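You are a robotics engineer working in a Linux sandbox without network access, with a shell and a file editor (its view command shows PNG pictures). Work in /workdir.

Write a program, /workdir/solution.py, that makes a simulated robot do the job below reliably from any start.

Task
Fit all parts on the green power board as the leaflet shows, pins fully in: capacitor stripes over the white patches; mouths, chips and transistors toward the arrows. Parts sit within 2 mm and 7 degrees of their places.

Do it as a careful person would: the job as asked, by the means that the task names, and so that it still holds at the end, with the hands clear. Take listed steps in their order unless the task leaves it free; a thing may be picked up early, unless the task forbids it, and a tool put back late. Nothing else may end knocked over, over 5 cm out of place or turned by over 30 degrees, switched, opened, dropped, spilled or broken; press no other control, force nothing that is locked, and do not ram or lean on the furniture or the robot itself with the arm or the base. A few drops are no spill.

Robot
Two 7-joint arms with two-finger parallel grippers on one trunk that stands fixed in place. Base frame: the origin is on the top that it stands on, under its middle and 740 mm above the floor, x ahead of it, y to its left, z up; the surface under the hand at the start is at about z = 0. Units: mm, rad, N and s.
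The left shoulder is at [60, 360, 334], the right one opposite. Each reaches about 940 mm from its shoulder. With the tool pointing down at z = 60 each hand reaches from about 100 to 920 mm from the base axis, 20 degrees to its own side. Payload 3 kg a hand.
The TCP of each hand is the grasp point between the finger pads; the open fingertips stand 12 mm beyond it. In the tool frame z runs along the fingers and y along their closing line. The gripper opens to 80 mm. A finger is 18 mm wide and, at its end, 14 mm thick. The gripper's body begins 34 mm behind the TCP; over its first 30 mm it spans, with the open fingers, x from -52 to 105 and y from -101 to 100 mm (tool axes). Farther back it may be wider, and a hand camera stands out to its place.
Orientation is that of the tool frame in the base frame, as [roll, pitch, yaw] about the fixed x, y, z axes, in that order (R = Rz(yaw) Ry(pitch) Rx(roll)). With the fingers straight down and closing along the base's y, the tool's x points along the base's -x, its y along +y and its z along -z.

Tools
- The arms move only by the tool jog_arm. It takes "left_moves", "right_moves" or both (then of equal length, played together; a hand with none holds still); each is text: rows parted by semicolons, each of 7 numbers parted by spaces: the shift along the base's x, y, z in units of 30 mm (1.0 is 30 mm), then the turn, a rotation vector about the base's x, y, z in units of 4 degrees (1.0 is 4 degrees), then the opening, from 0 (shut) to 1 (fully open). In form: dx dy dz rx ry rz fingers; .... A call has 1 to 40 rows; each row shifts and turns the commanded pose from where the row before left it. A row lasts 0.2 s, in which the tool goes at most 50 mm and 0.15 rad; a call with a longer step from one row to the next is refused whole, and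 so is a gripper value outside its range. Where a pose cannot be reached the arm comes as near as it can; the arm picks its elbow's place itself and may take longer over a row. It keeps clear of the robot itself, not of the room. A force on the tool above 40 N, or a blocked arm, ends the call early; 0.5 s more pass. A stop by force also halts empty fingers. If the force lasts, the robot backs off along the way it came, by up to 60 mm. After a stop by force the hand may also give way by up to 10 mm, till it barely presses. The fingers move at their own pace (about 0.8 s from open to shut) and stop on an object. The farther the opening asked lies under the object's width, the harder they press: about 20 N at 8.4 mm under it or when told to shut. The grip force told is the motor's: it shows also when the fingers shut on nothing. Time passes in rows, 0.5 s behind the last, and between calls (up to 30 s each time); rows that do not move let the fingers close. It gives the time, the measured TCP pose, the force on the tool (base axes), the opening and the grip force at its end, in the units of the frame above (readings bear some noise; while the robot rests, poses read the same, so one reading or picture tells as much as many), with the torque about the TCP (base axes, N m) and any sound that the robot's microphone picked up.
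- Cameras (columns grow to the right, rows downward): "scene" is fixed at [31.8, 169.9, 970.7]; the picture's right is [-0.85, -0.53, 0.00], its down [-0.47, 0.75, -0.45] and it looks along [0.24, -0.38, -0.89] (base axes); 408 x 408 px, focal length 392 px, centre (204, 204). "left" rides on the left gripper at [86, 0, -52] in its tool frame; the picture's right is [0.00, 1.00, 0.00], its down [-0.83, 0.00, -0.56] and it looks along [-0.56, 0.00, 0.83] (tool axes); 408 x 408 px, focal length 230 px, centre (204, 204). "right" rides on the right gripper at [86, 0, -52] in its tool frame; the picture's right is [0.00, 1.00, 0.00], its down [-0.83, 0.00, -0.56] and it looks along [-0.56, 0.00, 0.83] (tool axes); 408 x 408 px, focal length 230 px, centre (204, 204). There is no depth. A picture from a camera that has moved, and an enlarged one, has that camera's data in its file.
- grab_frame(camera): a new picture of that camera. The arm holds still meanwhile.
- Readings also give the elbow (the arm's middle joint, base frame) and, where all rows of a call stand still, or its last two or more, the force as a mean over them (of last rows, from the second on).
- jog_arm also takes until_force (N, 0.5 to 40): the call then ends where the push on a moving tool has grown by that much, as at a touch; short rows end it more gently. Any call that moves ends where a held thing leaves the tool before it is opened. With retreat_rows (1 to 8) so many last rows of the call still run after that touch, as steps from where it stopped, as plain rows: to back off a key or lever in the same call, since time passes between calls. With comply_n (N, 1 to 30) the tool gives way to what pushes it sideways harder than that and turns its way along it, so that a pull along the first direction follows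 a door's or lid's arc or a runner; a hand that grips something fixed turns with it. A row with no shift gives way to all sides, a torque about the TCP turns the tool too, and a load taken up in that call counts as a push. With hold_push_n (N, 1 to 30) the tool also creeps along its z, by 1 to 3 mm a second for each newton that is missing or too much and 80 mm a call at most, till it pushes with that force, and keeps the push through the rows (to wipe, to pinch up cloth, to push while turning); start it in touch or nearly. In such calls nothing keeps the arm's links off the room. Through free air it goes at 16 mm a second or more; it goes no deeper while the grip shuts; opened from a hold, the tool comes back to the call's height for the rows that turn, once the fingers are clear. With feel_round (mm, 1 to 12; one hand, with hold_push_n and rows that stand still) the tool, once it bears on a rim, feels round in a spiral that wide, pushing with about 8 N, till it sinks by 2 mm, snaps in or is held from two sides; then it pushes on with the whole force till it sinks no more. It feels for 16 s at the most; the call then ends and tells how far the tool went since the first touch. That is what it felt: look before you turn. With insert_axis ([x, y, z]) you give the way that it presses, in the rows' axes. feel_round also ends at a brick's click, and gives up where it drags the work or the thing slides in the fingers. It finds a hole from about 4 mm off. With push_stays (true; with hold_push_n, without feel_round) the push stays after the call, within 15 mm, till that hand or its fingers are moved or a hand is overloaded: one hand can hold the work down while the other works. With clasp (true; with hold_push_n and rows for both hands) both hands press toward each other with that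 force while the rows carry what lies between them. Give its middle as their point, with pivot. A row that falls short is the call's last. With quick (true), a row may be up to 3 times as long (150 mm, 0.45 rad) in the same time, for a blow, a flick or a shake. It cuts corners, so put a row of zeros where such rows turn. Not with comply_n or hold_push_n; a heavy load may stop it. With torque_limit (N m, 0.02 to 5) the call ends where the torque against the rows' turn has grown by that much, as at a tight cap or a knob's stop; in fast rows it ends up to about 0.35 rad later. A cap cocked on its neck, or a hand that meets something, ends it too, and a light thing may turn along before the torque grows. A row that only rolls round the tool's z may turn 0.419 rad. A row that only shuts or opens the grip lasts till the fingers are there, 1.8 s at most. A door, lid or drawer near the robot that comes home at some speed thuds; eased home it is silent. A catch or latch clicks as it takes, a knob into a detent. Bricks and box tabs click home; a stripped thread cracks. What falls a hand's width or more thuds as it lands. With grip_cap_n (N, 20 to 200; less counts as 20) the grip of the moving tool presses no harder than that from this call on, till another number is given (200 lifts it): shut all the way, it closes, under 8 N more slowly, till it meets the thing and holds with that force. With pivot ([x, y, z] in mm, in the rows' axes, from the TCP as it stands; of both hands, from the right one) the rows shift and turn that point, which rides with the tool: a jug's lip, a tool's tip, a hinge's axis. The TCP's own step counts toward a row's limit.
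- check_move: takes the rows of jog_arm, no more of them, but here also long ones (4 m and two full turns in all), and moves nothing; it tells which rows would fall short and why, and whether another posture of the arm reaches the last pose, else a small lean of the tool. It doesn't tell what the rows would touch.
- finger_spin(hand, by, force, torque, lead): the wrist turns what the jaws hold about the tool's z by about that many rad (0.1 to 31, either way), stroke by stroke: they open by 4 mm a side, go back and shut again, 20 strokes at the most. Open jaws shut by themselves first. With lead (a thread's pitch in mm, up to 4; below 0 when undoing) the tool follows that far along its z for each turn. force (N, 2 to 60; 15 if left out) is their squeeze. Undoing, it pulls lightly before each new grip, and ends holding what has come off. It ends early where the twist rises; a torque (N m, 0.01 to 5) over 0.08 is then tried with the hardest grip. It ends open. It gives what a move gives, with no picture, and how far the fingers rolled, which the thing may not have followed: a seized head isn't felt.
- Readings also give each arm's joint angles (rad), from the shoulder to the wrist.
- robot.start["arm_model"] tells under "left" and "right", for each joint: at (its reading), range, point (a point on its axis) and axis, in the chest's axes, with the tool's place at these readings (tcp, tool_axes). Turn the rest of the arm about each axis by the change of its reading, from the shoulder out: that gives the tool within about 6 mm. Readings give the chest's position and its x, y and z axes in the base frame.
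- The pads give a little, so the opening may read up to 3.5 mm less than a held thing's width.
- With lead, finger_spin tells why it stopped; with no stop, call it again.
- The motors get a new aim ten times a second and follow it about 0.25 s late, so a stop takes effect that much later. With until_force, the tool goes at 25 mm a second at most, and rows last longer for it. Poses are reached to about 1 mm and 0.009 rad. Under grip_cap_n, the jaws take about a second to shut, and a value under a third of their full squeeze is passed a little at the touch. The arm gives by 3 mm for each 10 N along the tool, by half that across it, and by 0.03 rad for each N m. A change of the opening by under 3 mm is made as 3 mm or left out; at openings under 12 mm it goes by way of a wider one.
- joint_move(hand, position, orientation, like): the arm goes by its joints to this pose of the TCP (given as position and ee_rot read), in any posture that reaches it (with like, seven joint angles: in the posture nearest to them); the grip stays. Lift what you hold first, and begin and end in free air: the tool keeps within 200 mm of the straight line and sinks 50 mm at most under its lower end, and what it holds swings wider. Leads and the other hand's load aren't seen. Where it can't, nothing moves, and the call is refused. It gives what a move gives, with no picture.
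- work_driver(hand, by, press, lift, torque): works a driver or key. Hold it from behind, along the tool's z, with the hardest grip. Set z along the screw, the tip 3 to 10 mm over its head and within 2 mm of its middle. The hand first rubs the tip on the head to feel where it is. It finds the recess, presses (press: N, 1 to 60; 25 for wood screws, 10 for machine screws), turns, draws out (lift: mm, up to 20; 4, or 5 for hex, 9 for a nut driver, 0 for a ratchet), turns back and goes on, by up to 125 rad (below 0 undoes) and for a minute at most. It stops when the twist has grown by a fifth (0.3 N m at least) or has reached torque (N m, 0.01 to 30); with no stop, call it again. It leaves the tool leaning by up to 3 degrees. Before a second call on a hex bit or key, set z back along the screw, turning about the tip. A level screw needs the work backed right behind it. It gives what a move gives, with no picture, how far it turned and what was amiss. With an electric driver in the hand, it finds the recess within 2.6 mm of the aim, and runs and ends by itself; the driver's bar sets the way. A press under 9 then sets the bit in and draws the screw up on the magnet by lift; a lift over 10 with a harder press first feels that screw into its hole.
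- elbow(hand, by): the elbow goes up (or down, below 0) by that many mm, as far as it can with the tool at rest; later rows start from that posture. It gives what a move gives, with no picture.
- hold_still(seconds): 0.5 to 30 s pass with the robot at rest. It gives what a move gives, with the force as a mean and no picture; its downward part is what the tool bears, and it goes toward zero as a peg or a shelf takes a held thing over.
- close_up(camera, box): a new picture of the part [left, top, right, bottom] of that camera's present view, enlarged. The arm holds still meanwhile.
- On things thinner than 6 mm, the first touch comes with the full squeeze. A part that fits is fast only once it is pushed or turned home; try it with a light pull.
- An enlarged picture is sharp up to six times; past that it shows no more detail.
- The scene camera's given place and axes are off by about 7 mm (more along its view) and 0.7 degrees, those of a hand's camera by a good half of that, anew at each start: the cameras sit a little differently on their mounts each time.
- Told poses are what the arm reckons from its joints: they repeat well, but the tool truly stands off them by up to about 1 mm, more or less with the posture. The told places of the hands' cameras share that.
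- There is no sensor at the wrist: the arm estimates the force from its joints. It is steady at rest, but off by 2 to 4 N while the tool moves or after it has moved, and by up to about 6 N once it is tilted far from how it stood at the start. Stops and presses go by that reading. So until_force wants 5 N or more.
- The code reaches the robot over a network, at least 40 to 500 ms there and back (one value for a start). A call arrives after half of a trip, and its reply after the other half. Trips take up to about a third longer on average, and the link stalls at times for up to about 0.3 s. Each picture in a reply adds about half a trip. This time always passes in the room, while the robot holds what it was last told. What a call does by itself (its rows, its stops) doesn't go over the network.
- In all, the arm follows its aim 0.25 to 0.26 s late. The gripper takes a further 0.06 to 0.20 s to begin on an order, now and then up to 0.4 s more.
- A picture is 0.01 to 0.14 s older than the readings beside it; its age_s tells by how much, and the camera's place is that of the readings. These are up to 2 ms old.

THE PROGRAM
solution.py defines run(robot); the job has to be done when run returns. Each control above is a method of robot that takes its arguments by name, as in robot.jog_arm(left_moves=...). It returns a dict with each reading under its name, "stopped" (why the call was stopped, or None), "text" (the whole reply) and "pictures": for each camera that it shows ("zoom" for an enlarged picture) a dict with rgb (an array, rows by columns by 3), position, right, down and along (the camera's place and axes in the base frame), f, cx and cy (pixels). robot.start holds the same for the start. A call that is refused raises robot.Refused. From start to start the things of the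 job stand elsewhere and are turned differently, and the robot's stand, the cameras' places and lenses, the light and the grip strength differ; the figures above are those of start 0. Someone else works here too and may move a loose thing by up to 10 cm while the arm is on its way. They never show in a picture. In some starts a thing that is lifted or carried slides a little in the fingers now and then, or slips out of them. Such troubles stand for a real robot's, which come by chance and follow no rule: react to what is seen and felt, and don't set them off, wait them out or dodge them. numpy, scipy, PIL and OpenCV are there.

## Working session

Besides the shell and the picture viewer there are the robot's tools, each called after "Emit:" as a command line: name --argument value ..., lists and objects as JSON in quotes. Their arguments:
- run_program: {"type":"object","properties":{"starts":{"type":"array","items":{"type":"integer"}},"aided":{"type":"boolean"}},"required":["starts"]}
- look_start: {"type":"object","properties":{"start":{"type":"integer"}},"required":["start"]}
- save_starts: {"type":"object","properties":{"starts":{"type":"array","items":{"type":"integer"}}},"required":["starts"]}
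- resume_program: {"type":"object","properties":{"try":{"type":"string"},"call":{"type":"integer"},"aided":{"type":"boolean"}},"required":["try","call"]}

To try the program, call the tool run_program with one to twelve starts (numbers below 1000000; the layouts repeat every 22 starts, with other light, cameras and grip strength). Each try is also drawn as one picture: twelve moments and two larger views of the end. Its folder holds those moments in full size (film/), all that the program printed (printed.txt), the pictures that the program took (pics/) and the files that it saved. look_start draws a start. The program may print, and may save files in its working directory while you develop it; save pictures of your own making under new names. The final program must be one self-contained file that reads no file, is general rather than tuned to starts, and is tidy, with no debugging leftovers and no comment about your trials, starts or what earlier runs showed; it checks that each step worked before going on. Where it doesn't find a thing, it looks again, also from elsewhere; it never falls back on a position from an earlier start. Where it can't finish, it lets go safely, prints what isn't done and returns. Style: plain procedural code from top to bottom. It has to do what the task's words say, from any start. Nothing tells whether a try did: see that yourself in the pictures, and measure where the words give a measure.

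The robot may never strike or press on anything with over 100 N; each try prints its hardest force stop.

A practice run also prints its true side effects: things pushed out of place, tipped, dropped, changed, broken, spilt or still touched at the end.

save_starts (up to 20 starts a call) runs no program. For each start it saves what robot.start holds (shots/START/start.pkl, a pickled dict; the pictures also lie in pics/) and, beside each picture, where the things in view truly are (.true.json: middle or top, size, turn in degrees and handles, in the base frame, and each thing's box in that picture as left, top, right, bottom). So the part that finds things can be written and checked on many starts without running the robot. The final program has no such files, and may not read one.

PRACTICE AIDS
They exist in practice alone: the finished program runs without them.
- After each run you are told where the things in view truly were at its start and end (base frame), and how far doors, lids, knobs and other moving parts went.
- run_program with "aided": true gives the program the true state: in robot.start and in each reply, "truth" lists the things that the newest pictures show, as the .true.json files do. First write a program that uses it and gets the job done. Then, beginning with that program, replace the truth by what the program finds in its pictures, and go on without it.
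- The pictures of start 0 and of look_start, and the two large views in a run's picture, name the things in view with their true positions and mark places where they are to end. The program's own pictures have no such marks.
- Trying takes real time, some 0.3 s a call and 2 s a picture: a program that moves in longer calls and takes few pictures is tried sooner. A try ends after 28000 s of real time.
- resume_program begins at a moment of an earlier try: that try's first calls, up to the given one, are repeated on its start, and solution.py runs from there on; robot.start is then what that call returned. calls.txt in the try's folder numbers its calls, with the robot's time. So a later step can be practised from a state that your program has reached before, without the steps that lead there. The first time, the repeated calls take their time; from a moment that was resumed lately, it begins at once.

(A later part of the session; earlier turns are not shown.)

```bash
cd /workdir; cat src/p8_act.py
```

```text
# ---------------------------------------------------------------- taking a part up

def set_fingers(hand, opening):
    S["opening"][hand] = min(opening, 80)
    command("jog_arm", **{hand + "_moves": row(np.zeros(6), S["opening"][hand])})


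def holds(hand, grip):
    """Whether the shut fingers stand about as wide as the part is."""
    if grip.get("rough"):
        return gap(hand) > 5
    return max(grip["width"] - 3.6, 0.7) < gap(hand) < max(grip["width"] + 3, 8)


def let_go(hand, spare):
    S["held"][hand] = None
    set_fingers(hand, max(gap(hand) + 2 + spare, 13))


def mark_covered(kind, pose):
    footprint = np.zeros(MAP_SIZE, np.float32)
    draw_part(footprint, kind, shift(0, 0, 5) @ pose)
    S["clutter"][(footprint > 0) & (S["furniture"] == 0)] = TALLEST
    map_heights()


def remember(kind, pose, first=True):
    """Notes a loose part, as the first or last of its kind to be looked at, and as a thing in the way."""
    rank = 0 if first else sum(not fit["rival"] and quality(fit) > 1 for fit in S["seen"])
    S["seen"].insert(rank, dict(kind=kind, pose=pose, score=500, colours=1, edges=1, rival=False))
    mark_covered(kind, pose)


def look_again(hand, fits, far):
    """The part's fit to a picture from far and a new one by the hand over it, or None if it is gone."""
    kind = fits[0]["kind"]
    views = [dict(far, slack=np.eye(3)), photograph(hand, middle_of(fits[0]), 36)]
    fit = best_twin(max((refine(kind, fit["pose"], views) for fit in fits), key=merit), views, 5)
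    grounded = set_down(kind, fit["pose"], views[1]["camera"][:3, 3])
    if abs(grounded[2, 3] - fit["pose"][2, 3]) < 5:
        fit = refine(kind, grounded, views, (2, 1.2, 0.7), fit["wobble"], (4, 4, 0.15, 0.3, 0.3, 0.3))
    near = judge(kind, fit["pose"], views[1:])
    return fit if near["edges"] + 0.25 * near["colours"] > 0.27 else None


def close_in(fits, view, seating, failed):
    """Brings a hand over a part and looks again from there; gives the grip, or None, and the part's pose."""
    kind, pose, ready, looks = fits[0]["kind"], fits[0]["pose"], None, 0
    for _ in range(9):
        grip = choose_grip(kind, pose, seating, failed, ready)
        if grip is None:
            break
        hand, T = grip["hand"], back(pose @ grip["pose"], STANDOFF)
        near = hand == ready and (apart(tool(hand), T)[1] < 35 or looks > 2)
        work_with(hand)
        if not travel(hand, T):
            failed.append((hand, pose @ grip["pose"]))
            continue
        set_fingers(hand, grip["opening"])
        if near:
            return grip, pose
        fits = [look_again(hand, fits, view)]
        if fits[0] is None:
            if setbacks(pose) > 1:
                failed.append((hand, pose @ grip["pose"]))
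            break
        pose, ready, looks = fits[0]["pose"], hand, looks + 1
    return None, pose


def setbacks(pose):
    """Counts one more try that came to nothing at this pose, and gives their number."""
    S["setbacks"].append(pose)
    return sum(apart(pose, other)[0] < 8 for other in S["setbacks"])


def take_hold(grip, kind, pose):
    """Moves in from the standoff and shuts the fingers; tells whether they hold the part."""
    hand, T = grip["hand"], pose @ grip["pose"]
    follow(hand, [T], step=5, until_force=12)
    if apart(tool(hand), T)[0] < 2.5:
        set_fingers(hand, 0)
        if holds(hand, grip):
            S["held"][hand] = kind
            return True
        set_fingers(hand, grip["opening"])
    follow(hand, [back(T, STANDOFF)], step=15)
    return False


def pry(grip):
    """Draws a held part out of the foam by tilting the hand over a fingertip that stands on it."""
    hand, fulcrum = grip["hand"], grip["fulcrum"]
    T = S["aim"][hand]
    limit = 0.07 * np.linalg.norm((fulcrum - T[:3, 3])[:2])  # the torque at which the fingertip bears 70 N
    for _ in range(4):
        left = np.arange(apart(T, tool(hand))[1], grip["degrees"], 0.8)
        if len(left) < 3 or follow(hand, [shift(0, 0, -4) @ tilted(T, fulcrum, d) for d in left], 1.5, torque_limit=limit):
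            break


def foam_shift(before, after):
    """How far the foam round the hand goes along with it between two pictures: near 0 not at all, near 1 wholly."""
    ground = on_level(before, pixel_grid(before), FOAM_TOP)
    there = project(after, ground)
    clear = 1 - cv2.dilate(things_in(before) & things_in(after), disc(4))
    near = np.linalg.norm(ground - before["tool"][:3, 3], axis=2) < 80
    near &= (clear & sample(clear, there, cv2.BORDER_CONSTANT)) > 0
    first, second = (likeness(cv2.GaussianBlur(view["rgb"], (0, 0), 1.5), "foam") > 0.5 for view in (before, after))
    unlike_bench = (first != (sample(second.astype(np.uint8), there) > 0))[near].sum()
    return unlike_bench / (unlike_bench + (first != second)[near].sum() + 1)


def foam_follows(hand):
    """Lifts the held part a little and moves it aside; tells whether the foam goes along."""
    T, views = shift(0, 0, 10) @ S["aim"][hand], []
    asides = [shift(*S["board"][:3, :3] @ [x, y, 3]) @ T for x, y in arc(17, start=45, step=90)]
    for P in (T, max(asides, key=lambda P: min(hand_room(P, gap(hand), 6), 5) - 9 * (effort(hand, [P]) is None))):
        follow(hand, [P], step=4)
        views.append(photograph(hand, P[:3, 3], 200))
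    if foam_shift(*views) < 0.6:
        return False
    follow(hand, [T, shift(0, 0, -7) @ T], step=4)
    return True


def lift(grip, kind, pose):
    """Raises a part that the fingers have shut on; tells whether the hand has it, and nothing else with it."""
    hand = grip["hand"]
    if grip["use"] == "pry":
        pry(grip)
    if sticks_in_foam(kind, pose) and foam_follows(hand):
        let_go(hand, RELEASE)
    follow(hand, [shift(0, 0, 6) @ S["aim"][hand], lifted(S["aim"][hand])], step=12)
    S.pop("lost at", None)
    return bool(S["held"][hand])


def slide(grip, pose):
    """Presses lightly on a part with the shut fingers and draws it out of a tight spot; gives its new pose."""
    hand, T = grip["hand"], pose @ grip["pose"]
    follow(hand, [back(T, 6)], step=10, until_force=15)
    follow(hand, [shift(0, 0, -3) @ T], step=1, until_force=9)
    start = tool(hand)
    follow(hand, [shift(*grip["way"]) @ S["aim"][hand]], step=4, until_force=20)
    pose = shift(*(tool(hand) - start)[:2, 3], 0) @ pose
    follow(hand, [shift(0, 0, 8) @ S["aim"][hand], lifted(S["aim"][hand])], step=12)
    return pose


def fetch(fits, view, seating, failed):
    """Takes up a part and gives the grip; or else tries to make it easier to take up, and gives None."""
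    kind = fits[0]["kind"]
    grip, pose = close_in(fits, view, seating, failed)
    if grip is None:
        remember(kind, pose, first=False)
        if seating and setbacks(pose) > 2:
            make_room(carry(pose, MODELS[kind]["middle"]))
            failed.clear()
        return None
    hand, T = grip["hand"], pose @ grip["pose"]
    if grip["use"] == "slide":
        pose = slide(grip, pose)
    elif take_hold(grip, kind, pose) and lift(grip, kind, pose):
        return grip
    failed.append((hand, T))
    remember(kind, pose)
    return None


def make_room(spot):
    """Moves the nearest other loose part away from a spot."""
    near = [fit for fit in S["seen"] if lies_near(fit, spot, 110) and not lies_near(fit, spot, 12) and not fit["rival"]]
    for candidate in sorted(near, key=lambda fit: np.linalg.norm(middle_of(fit) - spot))[:3]:
        found = examine(candidate)
        grip = found and fetch(*found, [], [])
        if grip:
            put_down(grip, candidate["kind"], [])
            return


def put_down(grip, kind, seating):
    """Leaves the held part on free ground or, if there is no way to any, on what is under it."""
    hand, bumps = grip["hand"], 0
    work_with(hand)
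    for wish in (seating, seating, [], []):
        T, pose = S["held"][hand] and rest_spot(hand, kind, grip, wish) or (None, None)
        if T is not None and travel(hand, shift(0, 0, STANDOFF) @ T):
            if follow(hand, [shift(0, 0, 14) @ T], step=12, until_force=12):
                follow(hand, [shift(0, 0, 0.3) @ T], step=2, until_force=7)
            if tool(hand)[2, 3] < T[2, 3] + 7 or bumps:
                break
            bumps += 1
            follow(hand, [shift(0, 0, STANDOFF) @ T], step=15)
        if T is not None:
            mark_covered(kind, pose)
    else:
        follow(hand, [placed(S["aim"][hand], [*S["aim"][hand][:2, 3], 15])], step=4, until_force=7)
    if S["held"][hand]:
        pose = tool(hand) @ inverse(grip["pose"])
        let_go(hand, SPARE)
        remember(kind, pose)
    follow(hand, [back(S["aim"][hand], STANDOFF)], step=15)


# ---------------------------------------------------------------- the part in the hand

def held_view(holder, camera, kind, grip):
    """A picture of the held part by either hand's camera, in the frame of the tool that holds it."""
    view = photograph(camera, carry(tool(holder) @ inverse(grip["pose"]), MODELS[kind]["middle"]), 33)
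    T = inverse(tool(holder))
    return dict(view, camera=T @ view["camera"], blinds=[(T @ B, pack) for B, pack in view["blinds"]],
                slack=T[:3, :3] * (camera != holder), up=T[:3, 2])


def measure_held(kind, grip, views):
    """The grip as the pictures show it, or None if they don't show the part in the fingers."""
    guess, trust = inverse(grip["pose"]), (3, 1, 3, 0.1, 0.3, 0.3)
    fit = refine(kind, guess, views, trust=trust)
    if fit["edges"] < 0.45:
        slips = [shift(x, 0, z + 6) @ turn("y", degrees) @ shift(0, 0, -6) @ guess
                 for x, z in ((0, 0), (5, 0), (-5, 0), (0, 5), (0, -5)) for degrees in (0, -20, 20, -40, 40)]
        slips = sorted((refine(kind, T, views, (3, 2), trust=trust) for T in slips), key=lambda f: -f["score"])
        fit = max(fit, refine(kind, slips[0]["pose"], views, trust=trust), key=lambda f: f["score"])
    fit = best_twin(fit, views, 10, (0,), trust=trust)
    return dict(grip, pose=inverse(fit["pose"])) if convincing(fit) else None


def meet(holder, grip, other_pose):
    """Brings the held part to where the other hand can get to this pose on it, and that hand near."""
    other = OTHER[holder]
    station = meeting({holder: grip["pose"], other: other_pose}) if S["held"][holder] else None
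    if station is None:
        return False
    if apart(S["aim"][holder], station @ grip["pose"])[1] > 20 or apart(S["aim"][holder], station @ grip["pose"])[0] > 30:
        work_with(holder)
    return travel(holder, station @ grip["pose"]) and S["held"][holder] and travel(other, back(station @ other_pose, APPROACH))


def hand_over(grip, kind, seating):
    """Passes the part to the other hand. Gives the grip of whichever hand had it last."""
    giver, taker = grip["hand"], OTHER[grip["hand"]]
    taking = best_taking(grip, seating)
    for _ in range(4):
        if taking is None or not meet(giver, grip, taking["pose"]):
            break
        S["opening"][taker] = taking["width"] + SPARE
        follow(taker, [back(S["aim"][taker], STANDOFF - APPROACH)], step=20)
        measured = measure_held(kind, grip, [held_view(giver, camera, kind, grip) for camera in HANDS])
        if measured:
            grip, pose = measured, tool(giver) @ inverse(measured["pose"])
            taking = best_taking(grip, seating, inverse(pose) @ tool(taker))
            if taking and apart(tool(taker), pose @ taking["pose"])[1] < 30:
                S["opening"][taker] = taking["width"] + SPARE
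                follow(taker, [back(pose @ taking["pose"], 25)], step=12)
                if take_hold(dict(taking, opening=taking["width"] + SPARE), kind, pose):
                    let_go(giver, SPARE - 2)
                    follow(giver, [back(S["aim"][giver], 30), back(S["aim"][giver], APPROACH)], step=20)
                    return taking
        follow(taker, [back(S["aim"][taker], APPROACH - STANDOFF)], step=20)
        if not measured:
            break
    return grip


def inspect(grip, kind):
    """Shows the held part to the other hand's camera from two sides; gives the true grip, or None."""
    holder, viewer = grip["hand"], OTHER[grip["hand"]]
    foot = inverse(grip["pose"])[2, 3]
    poses = [shift(0, 0, foot + 12) @ turn("x", 180) @ turn("z", side) @ turn("y", -100) @ DOWN @ shift(0, 0, -45)
             for side in range(0, 360, 15)]
    near = inverse(tool(holder)) @ tool(viewer)
    for V in [min(poses, key=lambda V: apart(V, near)[1])] * int(np.linalg.norm(near[:3, 3]) < 200) + poses[6::12] + poses[::12]:
        if meet(holder, grip, grip["pose"] @ V):
            break
    else:
        return None
    S["opening"][viewer] = 60
    follow(viewer, [back(S["aim"][viewer], -APPROACH)], step=30)
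    views = [held_view(holder, camera, kind, grip) for camera in (holder, viewer)]
    roll = np.clip(max(np.degrees(S["arms"][holder]["range"][6] - joints(holder)[6] + [0.3, -0.3]), key=abs), -150, 150)
    follow(holder, [S["aim"][holder] @ turn("z", roll * k) for k in (0.5, 1)])
    views.append(held_view(holder, viewer, kind, grip))
    follow(viewer, [back(S["aim"][viewer], APPROACH)], step=30)
    measured = S["held"][holder] and measure_held(kind, grip, views)
    return dict(measured, seen=own_fit(kind, measured, views[0]), gap=gap(holder)) if measured else None


def own_fit(kind, grip, view):
    """The part's pose in the hand as that hand's camera alone has it."""
    return refine(kind, inverse(grip["pose"]), [view], (2, 1.2, 0.7), trust=(0.5, 0.5, 0.5, 0.02, 0.02, 0.02))


# ---------------------------------------------------------------- setting a part into its place

def sight_place(hand, number, grip):
    """The place's pose as this arm reckons it here, from the rings round its holes."""
    board = S["board of"][hand]
    place = board @ place_pose(number)
    hover = shift(0, 0, HOVER) @ place @ grip["pose"]
    aside = (place[:3, 3] - (hover @ S["mount"][hand])[:3, 3]) * [1, 1, 0]
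    expected = carry(board, holes(missing()))
    expected = expected[np.linalg.norm(expected - place[:3, 3], axis=1) < 45]
    for share in (0.9, 0.6, 0.3, 0):
        T = shift(*aside * share + [0, 0, 12]) @ hover
        row = project(dict(S["lens"][hand], camera=T @ S["mount"][hand]), place[:3, 3])[1]
        if (row > 35 and hand_is_clear(hand, T, 6) or share == 0) and effort(hand, [T]) is not None and travel(hand, T):
            rings = find_rings(photograph(hand, place[:3, 3], 42), place[:3, 3], 50)
            i, j = pair_up(expected, rings, 3.5, 0.7)
            if len(i):
                return shift(*(rings[j] - expected[i]).mean(0)) @ place
    return place


def settle(hand, T):
    """Moves to a pose and takes out what the joints' play leaves over."""
    follow(hand, [T], step=12)
    for _ in range(2):
        error = (T[:3, 3] - tool(hand)[:3, 3]) * [1, 1, 0]
        if np.linalg.norm(error) > 0.25:
            follow(hand, [shift(*0.8 * error) @ S["aim"][hand]])


def peck(hand, seat):
    """Lowers the part till it touches, at spot after spot, until its pins go in; tells whether they did."""
    offsets = [(0, 0), *arc(0.9, step=60, end=300), *arc(1.7, start=15, step=30)]
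    for x, y in offsets:
        T = shift(x, y, 0) @ seat
        follow(hand, [placed(T, [*S["aim"][hand][:2, 3], T[2, 3] + PIN_LENGTH + 2])])
        settle(hand, shift(0, 0, PIN_LENGTH + 2) @ T)
        for force in (6, 9):
            follow(hand, [placed(T, [*S["aim"][hand][:2, 3], T[2, 3] - 2.5])], step=1, until_force=force)
            height = tool(hand)[2, 3] - seat[2, 3]
            if height < 1 or PIN_LENGTH - 1.5 < height < PIN_LENGTH + 0.5:
                break
        if height < 2 or not S["held"][hand]:
            return height < 2
    return False


def has_slipped(grip, kind, distance, degrees):
    """Whether the hand's own camera shows the part otherwise than when it was measured."""
    hand = grip["hand"]
    if not S["held"][hand] or abs(gap(hand) - grip["gap"]) > 1:
        return True
    now = own_fit(kind, grip, held_view(hand, hand, kind, grip))
    moved, turned = apart(grip["seen"]["pose"], now["pose"])
    return moved > distance or turned > degrees or now["edges"] < 0.5 * grip["seen"]["edges"]


def set_in(grip, kind, number):
    """Takes the held part to its place and lowers it in; tells whether it went in."""
    hand = grip["hand"]
    work_with(hand)
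    seat = sight_place(hand, number, grip) @ grip["pose"]
    if not S["held"][hand] or not travel(hand, shift(0, 0, HOVER) @ seat) or has_slipped(grip, kind, 0.8, 2.5):
        return False
    done = follow(hand, [shift(0, 0, 14) @ seat], step=8, until_force=12) and peck(hand, seat) and not has_slipped(grip, kind, 2, 7)
    if done:
        let_go(hand, RELEASE - 1)
    follow(hand, [shift(0, 0, HOVER + 6 + seat[2, 3] - S["aim"][hand][2, 3]) @ S["aim"][hand]], step=12)
    return done


def seatable(grip, number):
    """The measured grip, or the same on the part turned round where that is as good, if it can seat the part."""
    for degrees in (0, 180) if PLACES[number][0] in EITHER_WAY else (0,):
        flip = turn("z", degrees)
        turned = dict(grip, pose=flip @ grip["pose"], seen=dict(grip["seen"], pose=grip["seen"]["pose"] @ flip))
        if seat_effort(grip["hand"], number, turned) is not None:
            return turned
    return None


def deliver(grip, number, seating):
    """Sets a held part into its place and gives the hand that did it; or else puts the part down and gives None."""
    kind = PLACES[number][0]
    if grip["use"] == "hand over":
        grip = hand_over(grip, kind, seating)
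    for _ in range(4 if grip["use"] == "seat" else 0):
        measured = S["held"][grip["hand"]] and inspect(grip, kind)
        if not measured:
            break
        grip = seatable(measured, number)
        if grip is None:
            grip = measured
            break
        if set_in(grip, kind, number):
            return grip["hand"]
    if S["held"][grip["hand"]]:
        put_down(grip, kind, seating)
    return None


# ---------------------------------------------------------------- the job

def sits(number, view):
    """Whether a picture shows the part fully down in its place and the right way round."""
    kind, board = PLACES[number][0], S["board of"][view["hand"]]
    place = board @ place_pose(number)
    others = [(board @ place_pose(n), MODELS[PLACES[n][0]]["pack"]) for n in S["fitted"] if n != number]
    view = dict(view, blinds=view["blinds"] + [(T, pack) for T, pack in others if apart(T, place)[0] < 75])
    fit = refine(kind, place, [view], trust=(0.15, 0.15, 3, 0.03, 0.03, 0.03))
    turned = judge(kind, fit["pose"] @ turn("z", 180), [view])
    moved, tilted = apart(fit["pose"], place)
    return convincing(fit) and moved < 2 and tilted < 6 and turned["score"] < fit["score"] + 10


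def confirm(number, hand=None):
    """Whether a part sits in its place, as the hand over it or a camera from one of several sides shows."""
    middle = carry(S["board"] @ place_pose(number), MODELS[PLACES[number][0]]["middle"])
    if hand and sits(number, photograph(hand, middle, 36)):
        return True
    for stand in ((150, 65), (170, 90), (190, 50)):
        view = look(middle, 36, [stand] + FROM_NEAR)
        if view and sits(number, view):
            return True
    return False


def strike_off(number):
    """Counts a part that doesn't sit in its place as a loose one again."""
    place = S["board"] @ place_pose(number)
    S["fitted"].remove(number)
    S["lost at"] = [place[:3, 3]] * 2
    remember(PLACES[number][0], place)


def fit_part(number):
    """Finds a part for this place and fits it, starting over where a step goes wrong."""
    kind, failed, seating = PLACES[number][0], [], seating_grips(number)
    for _ in range(16 if seating else 0):
        found = locate(kind)
        if found is None:
            break
        grip = fetch(*found, seating, failed)
        hand = grip and deliver(grip, number, seating)
        if hand:
            S["fitted"].append(number)
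            map_heights()
            if confirm(number, hand):
                return True
            strike_off(number)
    return False


def prepare():
    """Finds the board, learns the cameras' mounts and looks over the bench."""
    for hand in HANDS:
        park(hand)
    if not find_board():
        return False
    S["board of"] = {hand: S["board"] for hand in HANDS}
    map_furniture(shift(0, 250, 0), 100)
    for hand in HANDS[::-1]:
        calibrate(hand)
    S["board"] = S["board of"]["right"]
    views = list(filter(None, (look(carry(S["board"], [x, y, 0]), 190, FROM_ABOVE) for x, y in SURVEY)))
    S["leaflet"] = find_leaflet(views)
    map_furniture(S["leaflet"], 5)
    for view in views:
        take_stock(view, list(SHAPES))
    return True


def check_board():
    """Looks over all fitted parts once more, and strikes off those that no longer sit."""
    unsure = list(S["fitted"])
    for x, elevation in itertools.product((-80, 0, 80), (90, 60)):
        view = look(carry(S["board"], [x, 0, BOARD_TOP + 12]), 85, [(220, elevation)] + FROM_NEAR)
        unsure = [n for n in unsure if not (view and abs(PLACES[n][1] - x) < 45 and sits(n, view))]
    for number in unsure:
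        if not confirm(number):
            strike_off(number)


def missing():
    return [number for number in range(len(PLACES)) if number not in S["fitted"]]


def finish():
    """Lowers what a hand still holds till it touches, lets go, and folds both arms."""
    for hand in HANDS:
        if S["held"][hand]:
            follow(hand, [placed(tool(hand), [*tool(hand)[:2, 3], 15])], step=4, until_force=7)
            let_go(hand, SPARE)
            follow(hand, [back(S["aim"][hand], STANDOFF)], step=15)
        park(hand)


def run(robot):
    S.update({"robot": robot, "reading": robot.start, "working": "right", "fitted": [], "seen": [], "setbacks": []})
    S.update(held={hand: None for hand in HANDS}, aim={hand: tool(hand) for hand in HANDS},
             opening={hand: gap(hand) for hand in HANDS})
    read_arm_model()
    read_mounts()
    if prepare():
        for _ in range(2):
            for number in missing():
                fit_part(number)
            check_board()
            if not missing():
                break
    else:
        print("The board was not found.")
    finish()
    for number in missing():
        print("Not fitted: part %d of the leaflet, a %s." % (number + 1, PLACES[number][0]))
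```

```bash
cd /workdir; cat src/p1_data.py src/p2_arm.py src/p3_world.py
```

```text
# ---------------------------------------------------------------- the board, the bench and the hand

BOARD_TOP = 21.8
FOAM_TOP = 8
TALLEST = 36
PIN_LENGTH = 4.5

# The places of the leaflet, in its order: kind, x, y and turn on the board.
PLACES = [
    ("relay", -97, 0, 0), ("film capacitor", -11, 50, 0), ("film capacitor", 91, 50, 0),
    ("fuse holder", -59, 50, 0),
    ("orange terminal", 115, -48, 90), ("green terminal", -107, 46, -90),
    ("drum inductor", 81, -48, 0), ("drum inductor", 49, -48, 0),
    ("small capacitor", -55, -48, 0), ("small capacitor", -30, -48, 0),
    ("small capacitor", -5, -48, 0), ("small capacitor", 20, -48, 0),
    ("control card", -97, -48, 0), ("transformer", 65, 0, 0), ("ring choke", 40, 50, 0),
    ("large capacitor", -53, 0, 0), ("large capacitor", -15, 0, 0),
    ("heat sink", 24, 0, 90), ("heat sink", 107, 0, -90),
]

PINS = {
    "relay": [(-10, -4), (-10, 4), (10, 0)],
    "film capacitor": [(-11, 0), (11, 0)],
    "fuse holder": [(-11, 0), (11, 0)],
    "orange terminal": [(-4, 0), (4, 0)],
    "green terminal": [(-8, 0), (0, 0), (8, 0)],
    "drum inductor": [(-5, 0), (5, 0)],
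    "small capacitor": [(0, -4), (0, 4)],
    "control card": [(-12, 0), (-4, 0), (12, 0)],
    "transformer": [(-12, 14), (0, 14), (12, 14), (-10, -14), (10, -14)],
    "ring choke": [(-10, -6), (-10, 6), (10, -6), (10, 6)],
    "large capacitor": [(0, -5), (0, 5)],
    "heat sink": [(-12.6, 0), (12.6, 0)],
}

# What stands on the bench, in the board's frame: x from, to, y from, to, height.
FURNITURE = [
    (-140, 140, -75, 75, 25), (-121, 121, -75, 75, BOARD_TOP),  # the board's carrier
    (585, 700, -560, 560, 2000), (-900, 700, 452, 560, 2000),  # walls
]
BINS = [(-407, 330, 2), (423, 330, -2)]  # x, y and turn
BIN = [(-74, 74, -118, 118, 129), (-55, 55, -118, 104, 75)]  # its walls, and its low front and inside
LEAFLET = (210, 265, 60)  # half its width, its height, and the angle at which it leans back from its lower edge
NEXT_LEAFLET = (shift(-818, 250, 0), 30)  # that of the next workplace: its pose, and by how much that may be off
MAP_CORNER = np.array([-900, -560])
MAP_SIZE = (1600, 1120)
MAST = (-60, 0, 68)  # x, y and radius, in the base frame

# The hand as boxes in the tool frame; a finger's y counts from its pad.
FINGER = [(-9, 9, 0, 14, -1, 12), (-9.5, 9.5, 0, 18, -8, -1), (-10, 10, 4, 22, -15, -8), (-10.5, 10.5, 9, 25, -34, -15)]
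PALM = [(-19, 19, -102, 102, -108, -34), (-53, -19, -17, 17, -81, -42), (72, 109, -14, 14, -84, -47),
        (19, 80, -5, 5, -99, -70), (-45, 45, -95, 45, -160, -108)]
ARM_RADII = np.array([90, 62, 62, 60, 60, 60, 62, 65, 60, 60, 65, 62, 72, 55, 62, 55, 48, 40, 45, 42, 24, 28])
# What the robot keeps clear of its arms' feet: balls round the hand, as x, y, z and radius.
HAND_BALLS = np.array([(0, -78, -57, 37), (0, 0, -57, 37), (0, 78, -57, 37), (96, 0, -54, 21),
                       (0, -22, -34, 56), (0, 22, -34, 56), (0, 0, -140, 78)])
ARM_MARGIN = 3
JOINT_MARGIN = 0.06  # rad
TUCKED = np.array([0, -1.3, 0, 2.7, 0, 1.74, 0])  # the joint angles of an arm that waits
ROUND = ("drum inductor", "small capacitor", "large capacitor")
EITHER_WAY = ("film capacitor", "fuse holder", "drum inductor", "ring choke")

# ---------------------------------------------------------------- the arms

def read_arm_model():
    start = S["robot"].start
    chest = shift(*start["chest position"])
    chest[:3, :3] = np.array(start["chest axes"]).T
    S["arms"] = {}
    for hand in HANDS:
        m = start["arm_model"][hand]
        tool = shift(*m["tcp"])
        tool[:3, :3] = Rotation.from_matrix(np.array(m["tool_axes"]).T).as_matrix()
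        S["arms"][hand] = dict(at=np.array(m["at"]), range=np.array(m["range"]), tool=chest @ tool,
                               point=carry(chest, m["point"]), axis=unit(np.array(m["axis"]) @ chest[:3, :3].T))


def forward(hand, q):
    """Tool pose at these joint angles, and a point and the axis of each joint."""
    m = S["arms"][hand]
    R, p = np.eye(3), np.zeros(3)
    points, axes = np.empty((7, 3)), np.empty((7, 3))
    for i, step in enumerate(Rotation.from_rotvec(m["axis"] * (q - m["at"])[:, None]).as_matrix()):
        points[i], axes[i] = R @ m["point"][i] + p, R @ m["axis"][i]
        R = R @ step
        p = points[i] - R @ m["point"][i]
    T = shift(*p)
    T[:3, :3] = R
    return T @ m["tool"], points, axes


def posture(hand, T, near=None):
    """Joint angles for a tool pose, with the elbow up and some way from the joints' ends, or None."""
    m = S["arms"][hand]
    low, high = m["range"][:, 0] + JOINT_MARGIN, m["range"][:, 1] - JOINT_MARGIN
    wrist = T[:3, 3] - 207 * T[:3, 2] - m["point"][0]
    if not 150 < np.linalg.norm(wrist) < 800:
        return None
    if near is None:
        q, n = np.array([np.arctan2(wrist[1], wrist[0]) * m["axis"][0, 2], 0.2, 0, 2.0, 0, 1.0, 0]), 6
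        q[6] = difference(forward(hand, q)[0], T)[3:] @ forward(hand, q)[2][6]
    else:
        q, n = np.array(near, float), 7
        low, high = np.minimum(low, q - 0.01), np.maximum(high, q + 0.01)
    for _ in range(40):
        now, points, axes = forward(hand, q)
        error = difference(now, T) / [300, 300, 300, 1, 1, 1]
        if np.abs(error).max() < 0.001:
            q[6] = (q[6] - low[6]) % (2 * np.pi) + low[6]
            return q if q[6] < high[6] + 0.001 else None
        J = np.r_[np.cross(axes, now[:3, 3] - points).T / 300, axes.T]
        J[:, :n] *= ((q > low) & (q < high) | (J.T @ error * (low + high - 2 * q) > 0))[:n]
        back = J.T @ np.linalg.inv(J @ J.T + 0.001 * np.eye(6))
        step = back @ error + (np.eye(7) - back @ J)[:, 2] * -q[2] * min(0.5, 5 * np.abs(error).max())
        q += step / max(1, 2 * np.abs(step).max())
        q[:n] = np.clip(q, low, high)[:n]
    return None


def command(name, **arguments):
    """Calls the robot, keeps its reading, and notes where a part has left the fingers."""
    before = {hand: tool(hand)[:3, 3] for hand in HANDS}
    reply = getattr(S["robot"], name)(**arguments)
    if "left_position" in reply:
        S["reading"] = reply
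        for hand in HANDS:
            if S["held"][hand] and gap(hand) < 0.6:
                S["held"][hand], S["lost at"] = None, [tool(hand)[:3, 3], before[hand]]
    return reply


def tool(hand):
    T = shift(*S["reading"][hand + "_position"])
    T[:3, :3] = Rotation.from_euler("xyz", S["reading"][hand + "_ee_rot"]).as_matrix()
    return T


def joints(hand):
    return np.array(S["reading"][hand + "_joint angles"])


def gap(hand):
    return S["reading"][hand + "_finger_gap"]


def row(move, opening):
    """A row of jog_arm for a shift and rotation vector."""
    return " ".join("%.5f" % x for x in (*move[:3] / 30, *np.degrees(move[3:]) / 4, min(opening / 80, 1)))


def rows_through(hand, poses, step):
    """Rows of jog_arm that lead from the commanded pose through these poses."""
    rows, last = [], S["aim"][hand]
    for T in poses:
        d = difference(last, T)
        n = int(np.ceil(max(np.linalg.norm(d[:3]) / step, np.linalg.norm(d[3:]) / 0.14, 1e-6)))
        rows += [row(d / n, S["opening"][hand])] * n
        last = T
    return rows


def follow(hand, poses, step=42.0, **options):
    """Moves through the poses; tells whether the hand got to the last without a stop."""
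    rows = rows_through(hand, poses, step)
    for i in range(0, len(rows), 40):
        reply = command("jog_arm", **{hand + "_moves": ";".join(rows[i:i + 40])}, **options)
        if reply["stopped"]:
            S["aim"][hand] = tool(hand)
            return False
    S["aim"][hand] = poses[-1]
    distance, turned = apart(tool(hand), poses[-1])
    if distance > 5 or turned > 2:
        S["aim"][hand] = tool(hand)
        return False
    return True

# ---------------------------------------------------------------- keeping clear of things

def box_skin(box, spacing):
    """Points on the faces of a box."""
    axes = [np.linspace(box[i], box[i + 1], int(np.ceil((box[i + 1] - box[i]) / spacing)) + 1) for i in (0, 2, 4)]
    points = np.stack(np.meshgrid(*axes, indexing="ij"), -1).reshape(-1, 3)
    return points[((points == box[0::2]) | (points == box[1::2])).any(1)]


FINGER_SKIN = np.vstack([box_skin(b, 4.6) for b in FINGER])
PALM_SKIN = np.vstack([box_skin(np.add(b, [-2, 2, -2, 2, -1, 1]), 12) for b in PALM])
BALL = unit(np.array([p for p in itertools.product((-1, 0, 1), repeat=3) if any(p)], float))


def finger_skin(opening):
    one = FINGER_SKIN + [0, opening / 2, 0]
    return np.vstack([one, one * [1, -1, 1]])


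def finger_boxes(least, most):
    """The boxes that both fingers sweep between two openings."""
    one = np.array(FINGER) + [0, 0, least / 2, most / 2, 0, 0]
    return np.vstack([one, one[:, [0, 1, 3, 2, 4, 5]] * [1, 1, -1, -1, 1, 1]])


def place_pose(number):
    _, x, y, degrees = PLACES[number]
    return shift(x, y, BOARD_TOP) @ turn("z", degrees)


def map_cells(points):
    cells = np.rint(carry(inverse(S["board"]), points)[..., :2] - MAP_CORNER).astype(int)
    return np.clip(cells[..., 0], 0, MAP_SIZE[0] - 1), np.clip(cells[..., 1], 0, MAP_SIZE[1] - 1)


def map_furniture(leaflet, doubt):
    """Heights of the bench and of what stands on it for good, on a 1 mm grid."""
    H = np.zeros(MAP_SIZE, np.float32)
    x0, y0 = MAP_CORNER
    cells = np.stack([*np.mgrid[x0:x0 + MAP_SIZE[0], y0:y0 + MAP_SIZE[1]], H], -1)
    for pose, margin in ((leaflet, doubt), NEXT_LEAFLET):
        x, y, _ = np.moveaxis(carry(inverse(pose), cells), 2, 0)
        ramp = np.clip((y + 1 + margin / 2) * np.tan(np.radians(LEAFLET[2])), 0, LEAFLET[1])
        np.maximum(H, ramp * (np.abs(x) < LEAFLET[0] + margin), out=H)
    for left, right, near, far, height in FURNITURE:
        H[left - x0:right - x0 + 1, near - y0:far - y0 + 1] = height
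    for (x, y, degrees), (*box, height) in itertools.product(BINS, BIN):
        corners = carry(shift(x - x0, y - y0, 0) @ turn("z", degrees), [(a, b, 0) for a in box[:2] for b in box[2:]])
        cv2.fillConvexPoly(H, cv2.convexHull(np.rint(corners[:, 1::-1]).astype(np.int32)), height)
    feet = [(*MAST, 2000)] + [(*S["arms"][hand]["point"][0, :2], 75, 140) for hand in HANDS]
    for x, y, radius, height in feet:
        i, j = map_cells([x, y, 0])
        cv2.circle(H, (int(j), int(i)), radius, height, -1)
    S["furniture"] = H
    S["foam"] = np.zeros(MAP_SIZE, np.uint8)
    S["clutter"] = (H == 0).astype(np.uint8) * TALLEST  # what hasn't been seen bare counts as covered
    map_heights()


def grown(H, radius):
    size = 2 * radius + 1
    shape = cv2.MORPH_ELLIPSE if radius < 10 else cv2.MORPH_RECT
    return cv2.dilate(H, cv2.getStructuringElement(shape, (size, size)))


def draw_part(H, kind, pose):
    for solid in MODELS[kind]["solids"]:
        corners = carry(pose, solid)
        i, j = map_cells(corners)
        i0, j0 = i.min(), j.min()
        patch = H[i0:i.max() + 1, j0:j.max() + 1]
        outline = cv2.convexHull(np.c_[j - j0, i - i0].astype(np.int32))
        np.maximum(patch, cv2.fillConvexPoly(np.zeros_like(patch), outline, float(corners[:, 2].max())), out=patch)


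def map_heights():
    """Brings the height maps up to date: as they are, and grown by some safety margins."""
    known = np.zeros(MAP_SIZE, np.float32)
    for fit in S["seen"]:
        draw_part(known, fit["kind"], shift(0, 0, 4) @ fit["pose"])
    known, ground = grown(known, 10), FOAM_TOP * S["foam"]
    fixed = np.maximum(S["furniture"], ground)
    for number in S["fitted"]:
        draw_part(fixed, PLACES[number][0], S["board"] @ place_pose(number))
    H = np.maximum(fixed, np.where((S["clutter"] == TALLEST) & (known > 0), known, ground + S["clutter"]))
    S["heights"] = {radius: grown(H, radius) for radius in (0, 1, 3, 6, 20)}
    S["heights"]["fixed"] = grown(fixed, 2)


def headroom(points, margin):
    """How far the lowest of these points is over whatever lies within the margin around it."""
    return (points[:, 2] - (S["heights"][margin][map_cells(points)] if "heights" in S else 195)).min()


def hand_room(T, opening, margin):
    """How far the hand is over what lies under it, with this margin round the fingers."""
    return min(headroom(carry(T, finger_skin(opening)), margin),
               headroom(carry(T, PALM_SKIN), margin if margin == "fixed" else 3))


def foot_room(T):
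    """How far a hand at this pose is from where the robot would stop it before the foot of either arm."""
    balls = carry(T, HAND_BALLS[:, :3])[:, None] - [S["arms"][hand]["point"][0] * [1, 1, 0] for hand in HANDS]
    foot = np.linalg.norm(balls - [3, 0, 80], axis=2) - 90
    column = np.linalg.norm(balls - np.clip(balls, [0, 0, 120], [0, 0, 334]), axis=2) - 47
    return (np.minimum(foot, column) - HAND_BALLS[:, 3:]).min()


def arm_balls(T, points, axes):
    """The arm as a chain of balls, in the order of ARM_RADII."""
    shoulder, elbow, wrist = points[1], points[3], points[5]
    return np.array([shoulder - [0, 0, 250], shoulder - [0, 0, 165], shoulder - [0, 0, 80],
                     shoulder - 70 * axes[1], shoulder + 70 * axes[1], *np.linspace(shoulder, points[2], 4)[:3],
                     elbow - 55 * axes[3], elbow + 55 * axes[3], *np.linspace(elbow, wrist, 5)[1:4],
                     wrist - 45 * axes[5], wrist + 45 * axes[5],
                     *carry(T, [(0, 0, -215), (0, 0, -140), (0, -65, -70), (0, 0, -70), (0, 65, -70), (90, 0, -65), (0, 0, -15)])])


def ball_gaps(one, two):
    return np.linalg.norm(one[:, None] - two, axis=2) - ARM_RADII[:, None] - ARM_RADII


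def arm_room(hand, q, other=None):
    """The arm's least distance from its own foot and, at the given joint angles, the other arm; -1 if it meets the room."""
    T, points, axes = forward(hand, q)
    middles = arm_balls(T, points, axes)
    if headroom((middles[8:17, None] + ARM_RADII[8:17, None, None] * BALL).reshape(-1, 3), 6) < 5:
        return -1
    room = min(ball_gaps(middles, middles)[13:, :6].min(), foot_room(T) - 1)
    return room if other is None else min(room, ball_gaps(middles, arm_balls(*forward(OTHER[hand], other))).min())


def hand_is_clear(hand, T, margin):
    """Whether the hand, with room for a part if it holds one, keeps this margin."""
    skin = [PALM_SKIN[::2], finger_skin(S["opening"][hand])[::5]]
    if S["held"][hand]:
        skin.append(BALL * 26 + [0, 0, 14])
    return headroom(carry(T, np.vstack(skin)), margin) > margin


def strain(hand, q):
    """A cost for a posture: 0 where the arm is at ease."""
    ends = S["arms"][hand]["range"]
    room = np.minimum(q - ends[:, 0], ends[:, 1] - q)
    return 4 * np.maximum(0.3 - room, 0).sum() + 2 * max(1.3 - q[3], 0) + 2 * max(abs(q[2]) - 0.3, 0)


def effort(hand, poses, other=TUCKED):
    """What the worst of these poses costs the arm, or None if it does not get to all of them."""
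    if min(map(foot_room, poses)) < ARM_MARGIN:
        return None
    q, worst = None, 0
    for T in poses:
        q, last = posture(hand, T, q), q
        if q is None or last is not None and np.abs(q - last).max() > 1:
            return None
        room = arm_room(hand, q, other)
        if room < ARM_MARGIN:
            return None
        worst = max(worst, strain(hand, q) + max(45 - room, 0) / 20)
    return worst


# ---------------------------------------------------------------- getting about

def back(T, distance):
    return T @ shift(0, 0, -distance)


def line(A, B, spacing=15):
    """Poses on the straight way from A to B."""
    d = difference(A, B)
    n = int(max(np.linalg.norm(d[:3]), 150 * np.linalg.norm(d[3:])) / spacing) + 1
    return [placed(twist(d[3:] * k) @ A, A[:3, 3] + d[:3] * k) for k in np.arange(1, n + 1) / n]


def swing_is_clear(hand, start, end, least):
    """Whether the arm can go straight from one set of joint angles to the other, keeping this much room."""
    way = np.linspace(start, end, int(np.abs((end - start) * [1, 1, 1, 1, 0.7, 0.7, 0.5]).max() / 0.05) + 2)
    return (all(hand_is_clear(hand, forward(hand, q)[0], 20) for q in (*way[::-5], *way))
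            and all(arm_room(hand, q, joints(OTHER[hand])) > least for q in (*way[::-6], *way[1::2])))


def route(hand, start, end):
    """Postures through which the arm can swing from one to the other, or None."""
    least = np.clip(min(arm_room(hand, q, joints(OTHER[hand])) for q in (start, end)) - 3, 0, 30)
    if swing_is_clear(hand, start, end, least):
        return [end]
    chance, trees, ends = np.random.default_rng(0), ([[start]], [[end]]), S["arms"][hand]["range"]
    for attempt in range(150):
        via = start + (end - start) * (0.5 + (chance.random(7) - 0.5) * min(attempt / 10, 1))
        via[1:6] += (TUCKED - via)[1:6] * chance.random() * min(0.15 + attempt / 20, 1)
        via[[1, 3, 5]] += chance.normal(0, 1, 3) * min(attempt / 80, 0.5)
        via = np.clip(via, ends[:, 0] + 0.15, ends[:, 1] - 0.15)
        if max(arm_balls(*forward(hand, via))[:, 2]) > 800 or not swing_is_clear(hand, via, via, least):
            continue
        ways = [next((way for way in tree if swing_is_clear(hand, way[-1], via, least)), None) for tree in trees]
        if all(ways):
            return ways[0][1:] + [via] + ways[1][::-1]
        for tree, way in zip(trees, ways):
            if way and len(tree) < 5 and attempt > 15:
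                tree.append(way + [via])
    return None


def hops(hand, start, end):
    """Postures on the straight way between which the tool neither sags nor bulges much."""
    spots = np.array([forward(hand, q)[0][:3, 3] for q in np.linspace(start, end, 9)])
    bulge = np.linalg.norm(spots - np.linspace(spots[0], spots[-1], 9), axis=1).max()
    if bulge < 140 and spots[:, 2].min() > spots[[0, -1], 2].min() - 30 and np.abs(end - start).max() < 2.6:
        return [end]
    return hops(hand, start, (start + end) / 2) + hops(hand, (start + end) / 2, end)


def swing(hand, end):
    """Moves the joints to these angles; tells whether the arm got there."""
    for q in hops(hand, joints(hand), end):
        T = forward(hand, q)[0]
        try:
            reply = command("joint_move", hand=hand, position=T[:3, 3].tolist(), like=q.tolist(),
                            orientation=Rotation.from_matrix(T[:3, :3]).as_euler("xyz").tolist())
            arrived = not reply["stopped"] and apart(tool(hand), T)[0] < 5
            S["aim"][hand] = T if arrived else tool(hand)
        except S["robot"].Refused:
            steps = np.linspace(joints(hand), q, int(np.abs(q - joints(hand)).max() / 0.08) + 2)[1:]
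            arrived = follow(hand, [forward(hand, between)[0] for between in steps])
        if not arrived or np.abs(joints(hand) - q).max() > 0.7:
            return False
    return True


def gateways(hand, T, q):
    """Poses in free air from which the hand can come straight to this one, with their postures, the best first."""
    opening, found = S["opening"][hand], []
    least_room, least_foot = min(hand_room(T, opening, 1), 1) - 1, min(foot_room(T), ARM_MARGIN + 1) - 1
    ways = [(0, 0, 1), -T[:3, 2]] + [(x, y, 0.6) for x, y in arc(0.8, start=0, step=45, end=315)]
    for distance, (index, way) in itertools.product((0, 30, 60, 100, 150, 220), enumerate(ways)):
        gate = shift(*np.multiply(way, distance)) @ T
        if index and not distance or any(distance == d for _, d, _, _ in found) and index > 1:
            continue
        if not (hand_is_clear(hand, shift(0, 0, -15) @ gate, 20)
                and all(foot_room(P) > least_foot and hand_room(P, opening, 1) > least_room for P in line(T, gate))):
            continue
        angles = posture(hand, gate, q) if distance else q
        room = -1 if angles is None or np.abs(angles - q).max() > 1 else arm_room(hand, angles, joints(OTHER[hand]))
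        if room > ARM_MARGIN:
            found.append((distance + 40 * (index > 1) + 8 * max(28 - room, 0), distance, gate, angles))
        if sum(cost < distance + 1 for cost, *_ in found) > 2:
            break
    return [(gate, angles) for _, _, gate, angles in sorted(found, key=lambda item: item[0])]


def travel(hand, T, goal=None):
    """Takes the hand through free air to a pose; tells whether it got there."""
    goal, held = posture(hand, T) if goal is None else goal, S["held"][hand]
    if goal is None or arm_room(hand, goal, joints(OTHER[hand])) < ARM_MARGIN:
        return False
    if np.abs(goal - joints(hand)).max() < 0.5 and all(hand_is_clear(hand, P, 6) for P in line(S["aim"][hand], T)):
        if follow(hand, [T]):
            return True
    entries = gateways(hand, T, goal)
    for rank in (0, 1, 2):
        exits = gateways(hand, S["aim"][hand], joints(hand))
        if not (exits and entries) or S["held"][hand] != held:
            break
        (way_out, first), (way_in, last) = exits[min(rank, len(exits) - 1)], entries[min(rank, len(entries) - 1)]
        way = route(hand, first, last)
        if way and apart(way_out, S["aim"][hand])[0] > 1:
            way = follow(hand, [way_out], step=30) and way
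            if way and np.abs(joints(hand) - first).max() > 0.15:
                way = route(hand, joints(hand), last)
        if way and all(swing(hand, q) for q in way):
            return apart(way_in, T)[0] < 1 or follow(hand, [T], step=30)
    return False


def park(hand):
    """Folds the arm over its own shoulder, out of the other one's way."""
    T = forward(hand, TUCKED)[0]
    if apart(S["aim"][hand], T)[0] < 1 or travel(hand, T, TUCKED):
        return True
    toward = T[:3, 3] + [170, 0, -100] - tool(hand)[:3, 3]
    follow(hand, [shift(0, 0, 50) @ tool(hand), shift(*unit(toward) * 80 + [0, 0, 50]) @ tool(hand)], step=15, until_force=15)
    return travel(hand, T, TUCKED)


def work_with(hand):
    if not park(OTHER[hand]) and park(hand):
        park(OTHER[hand])
    S["working"] = hand
```

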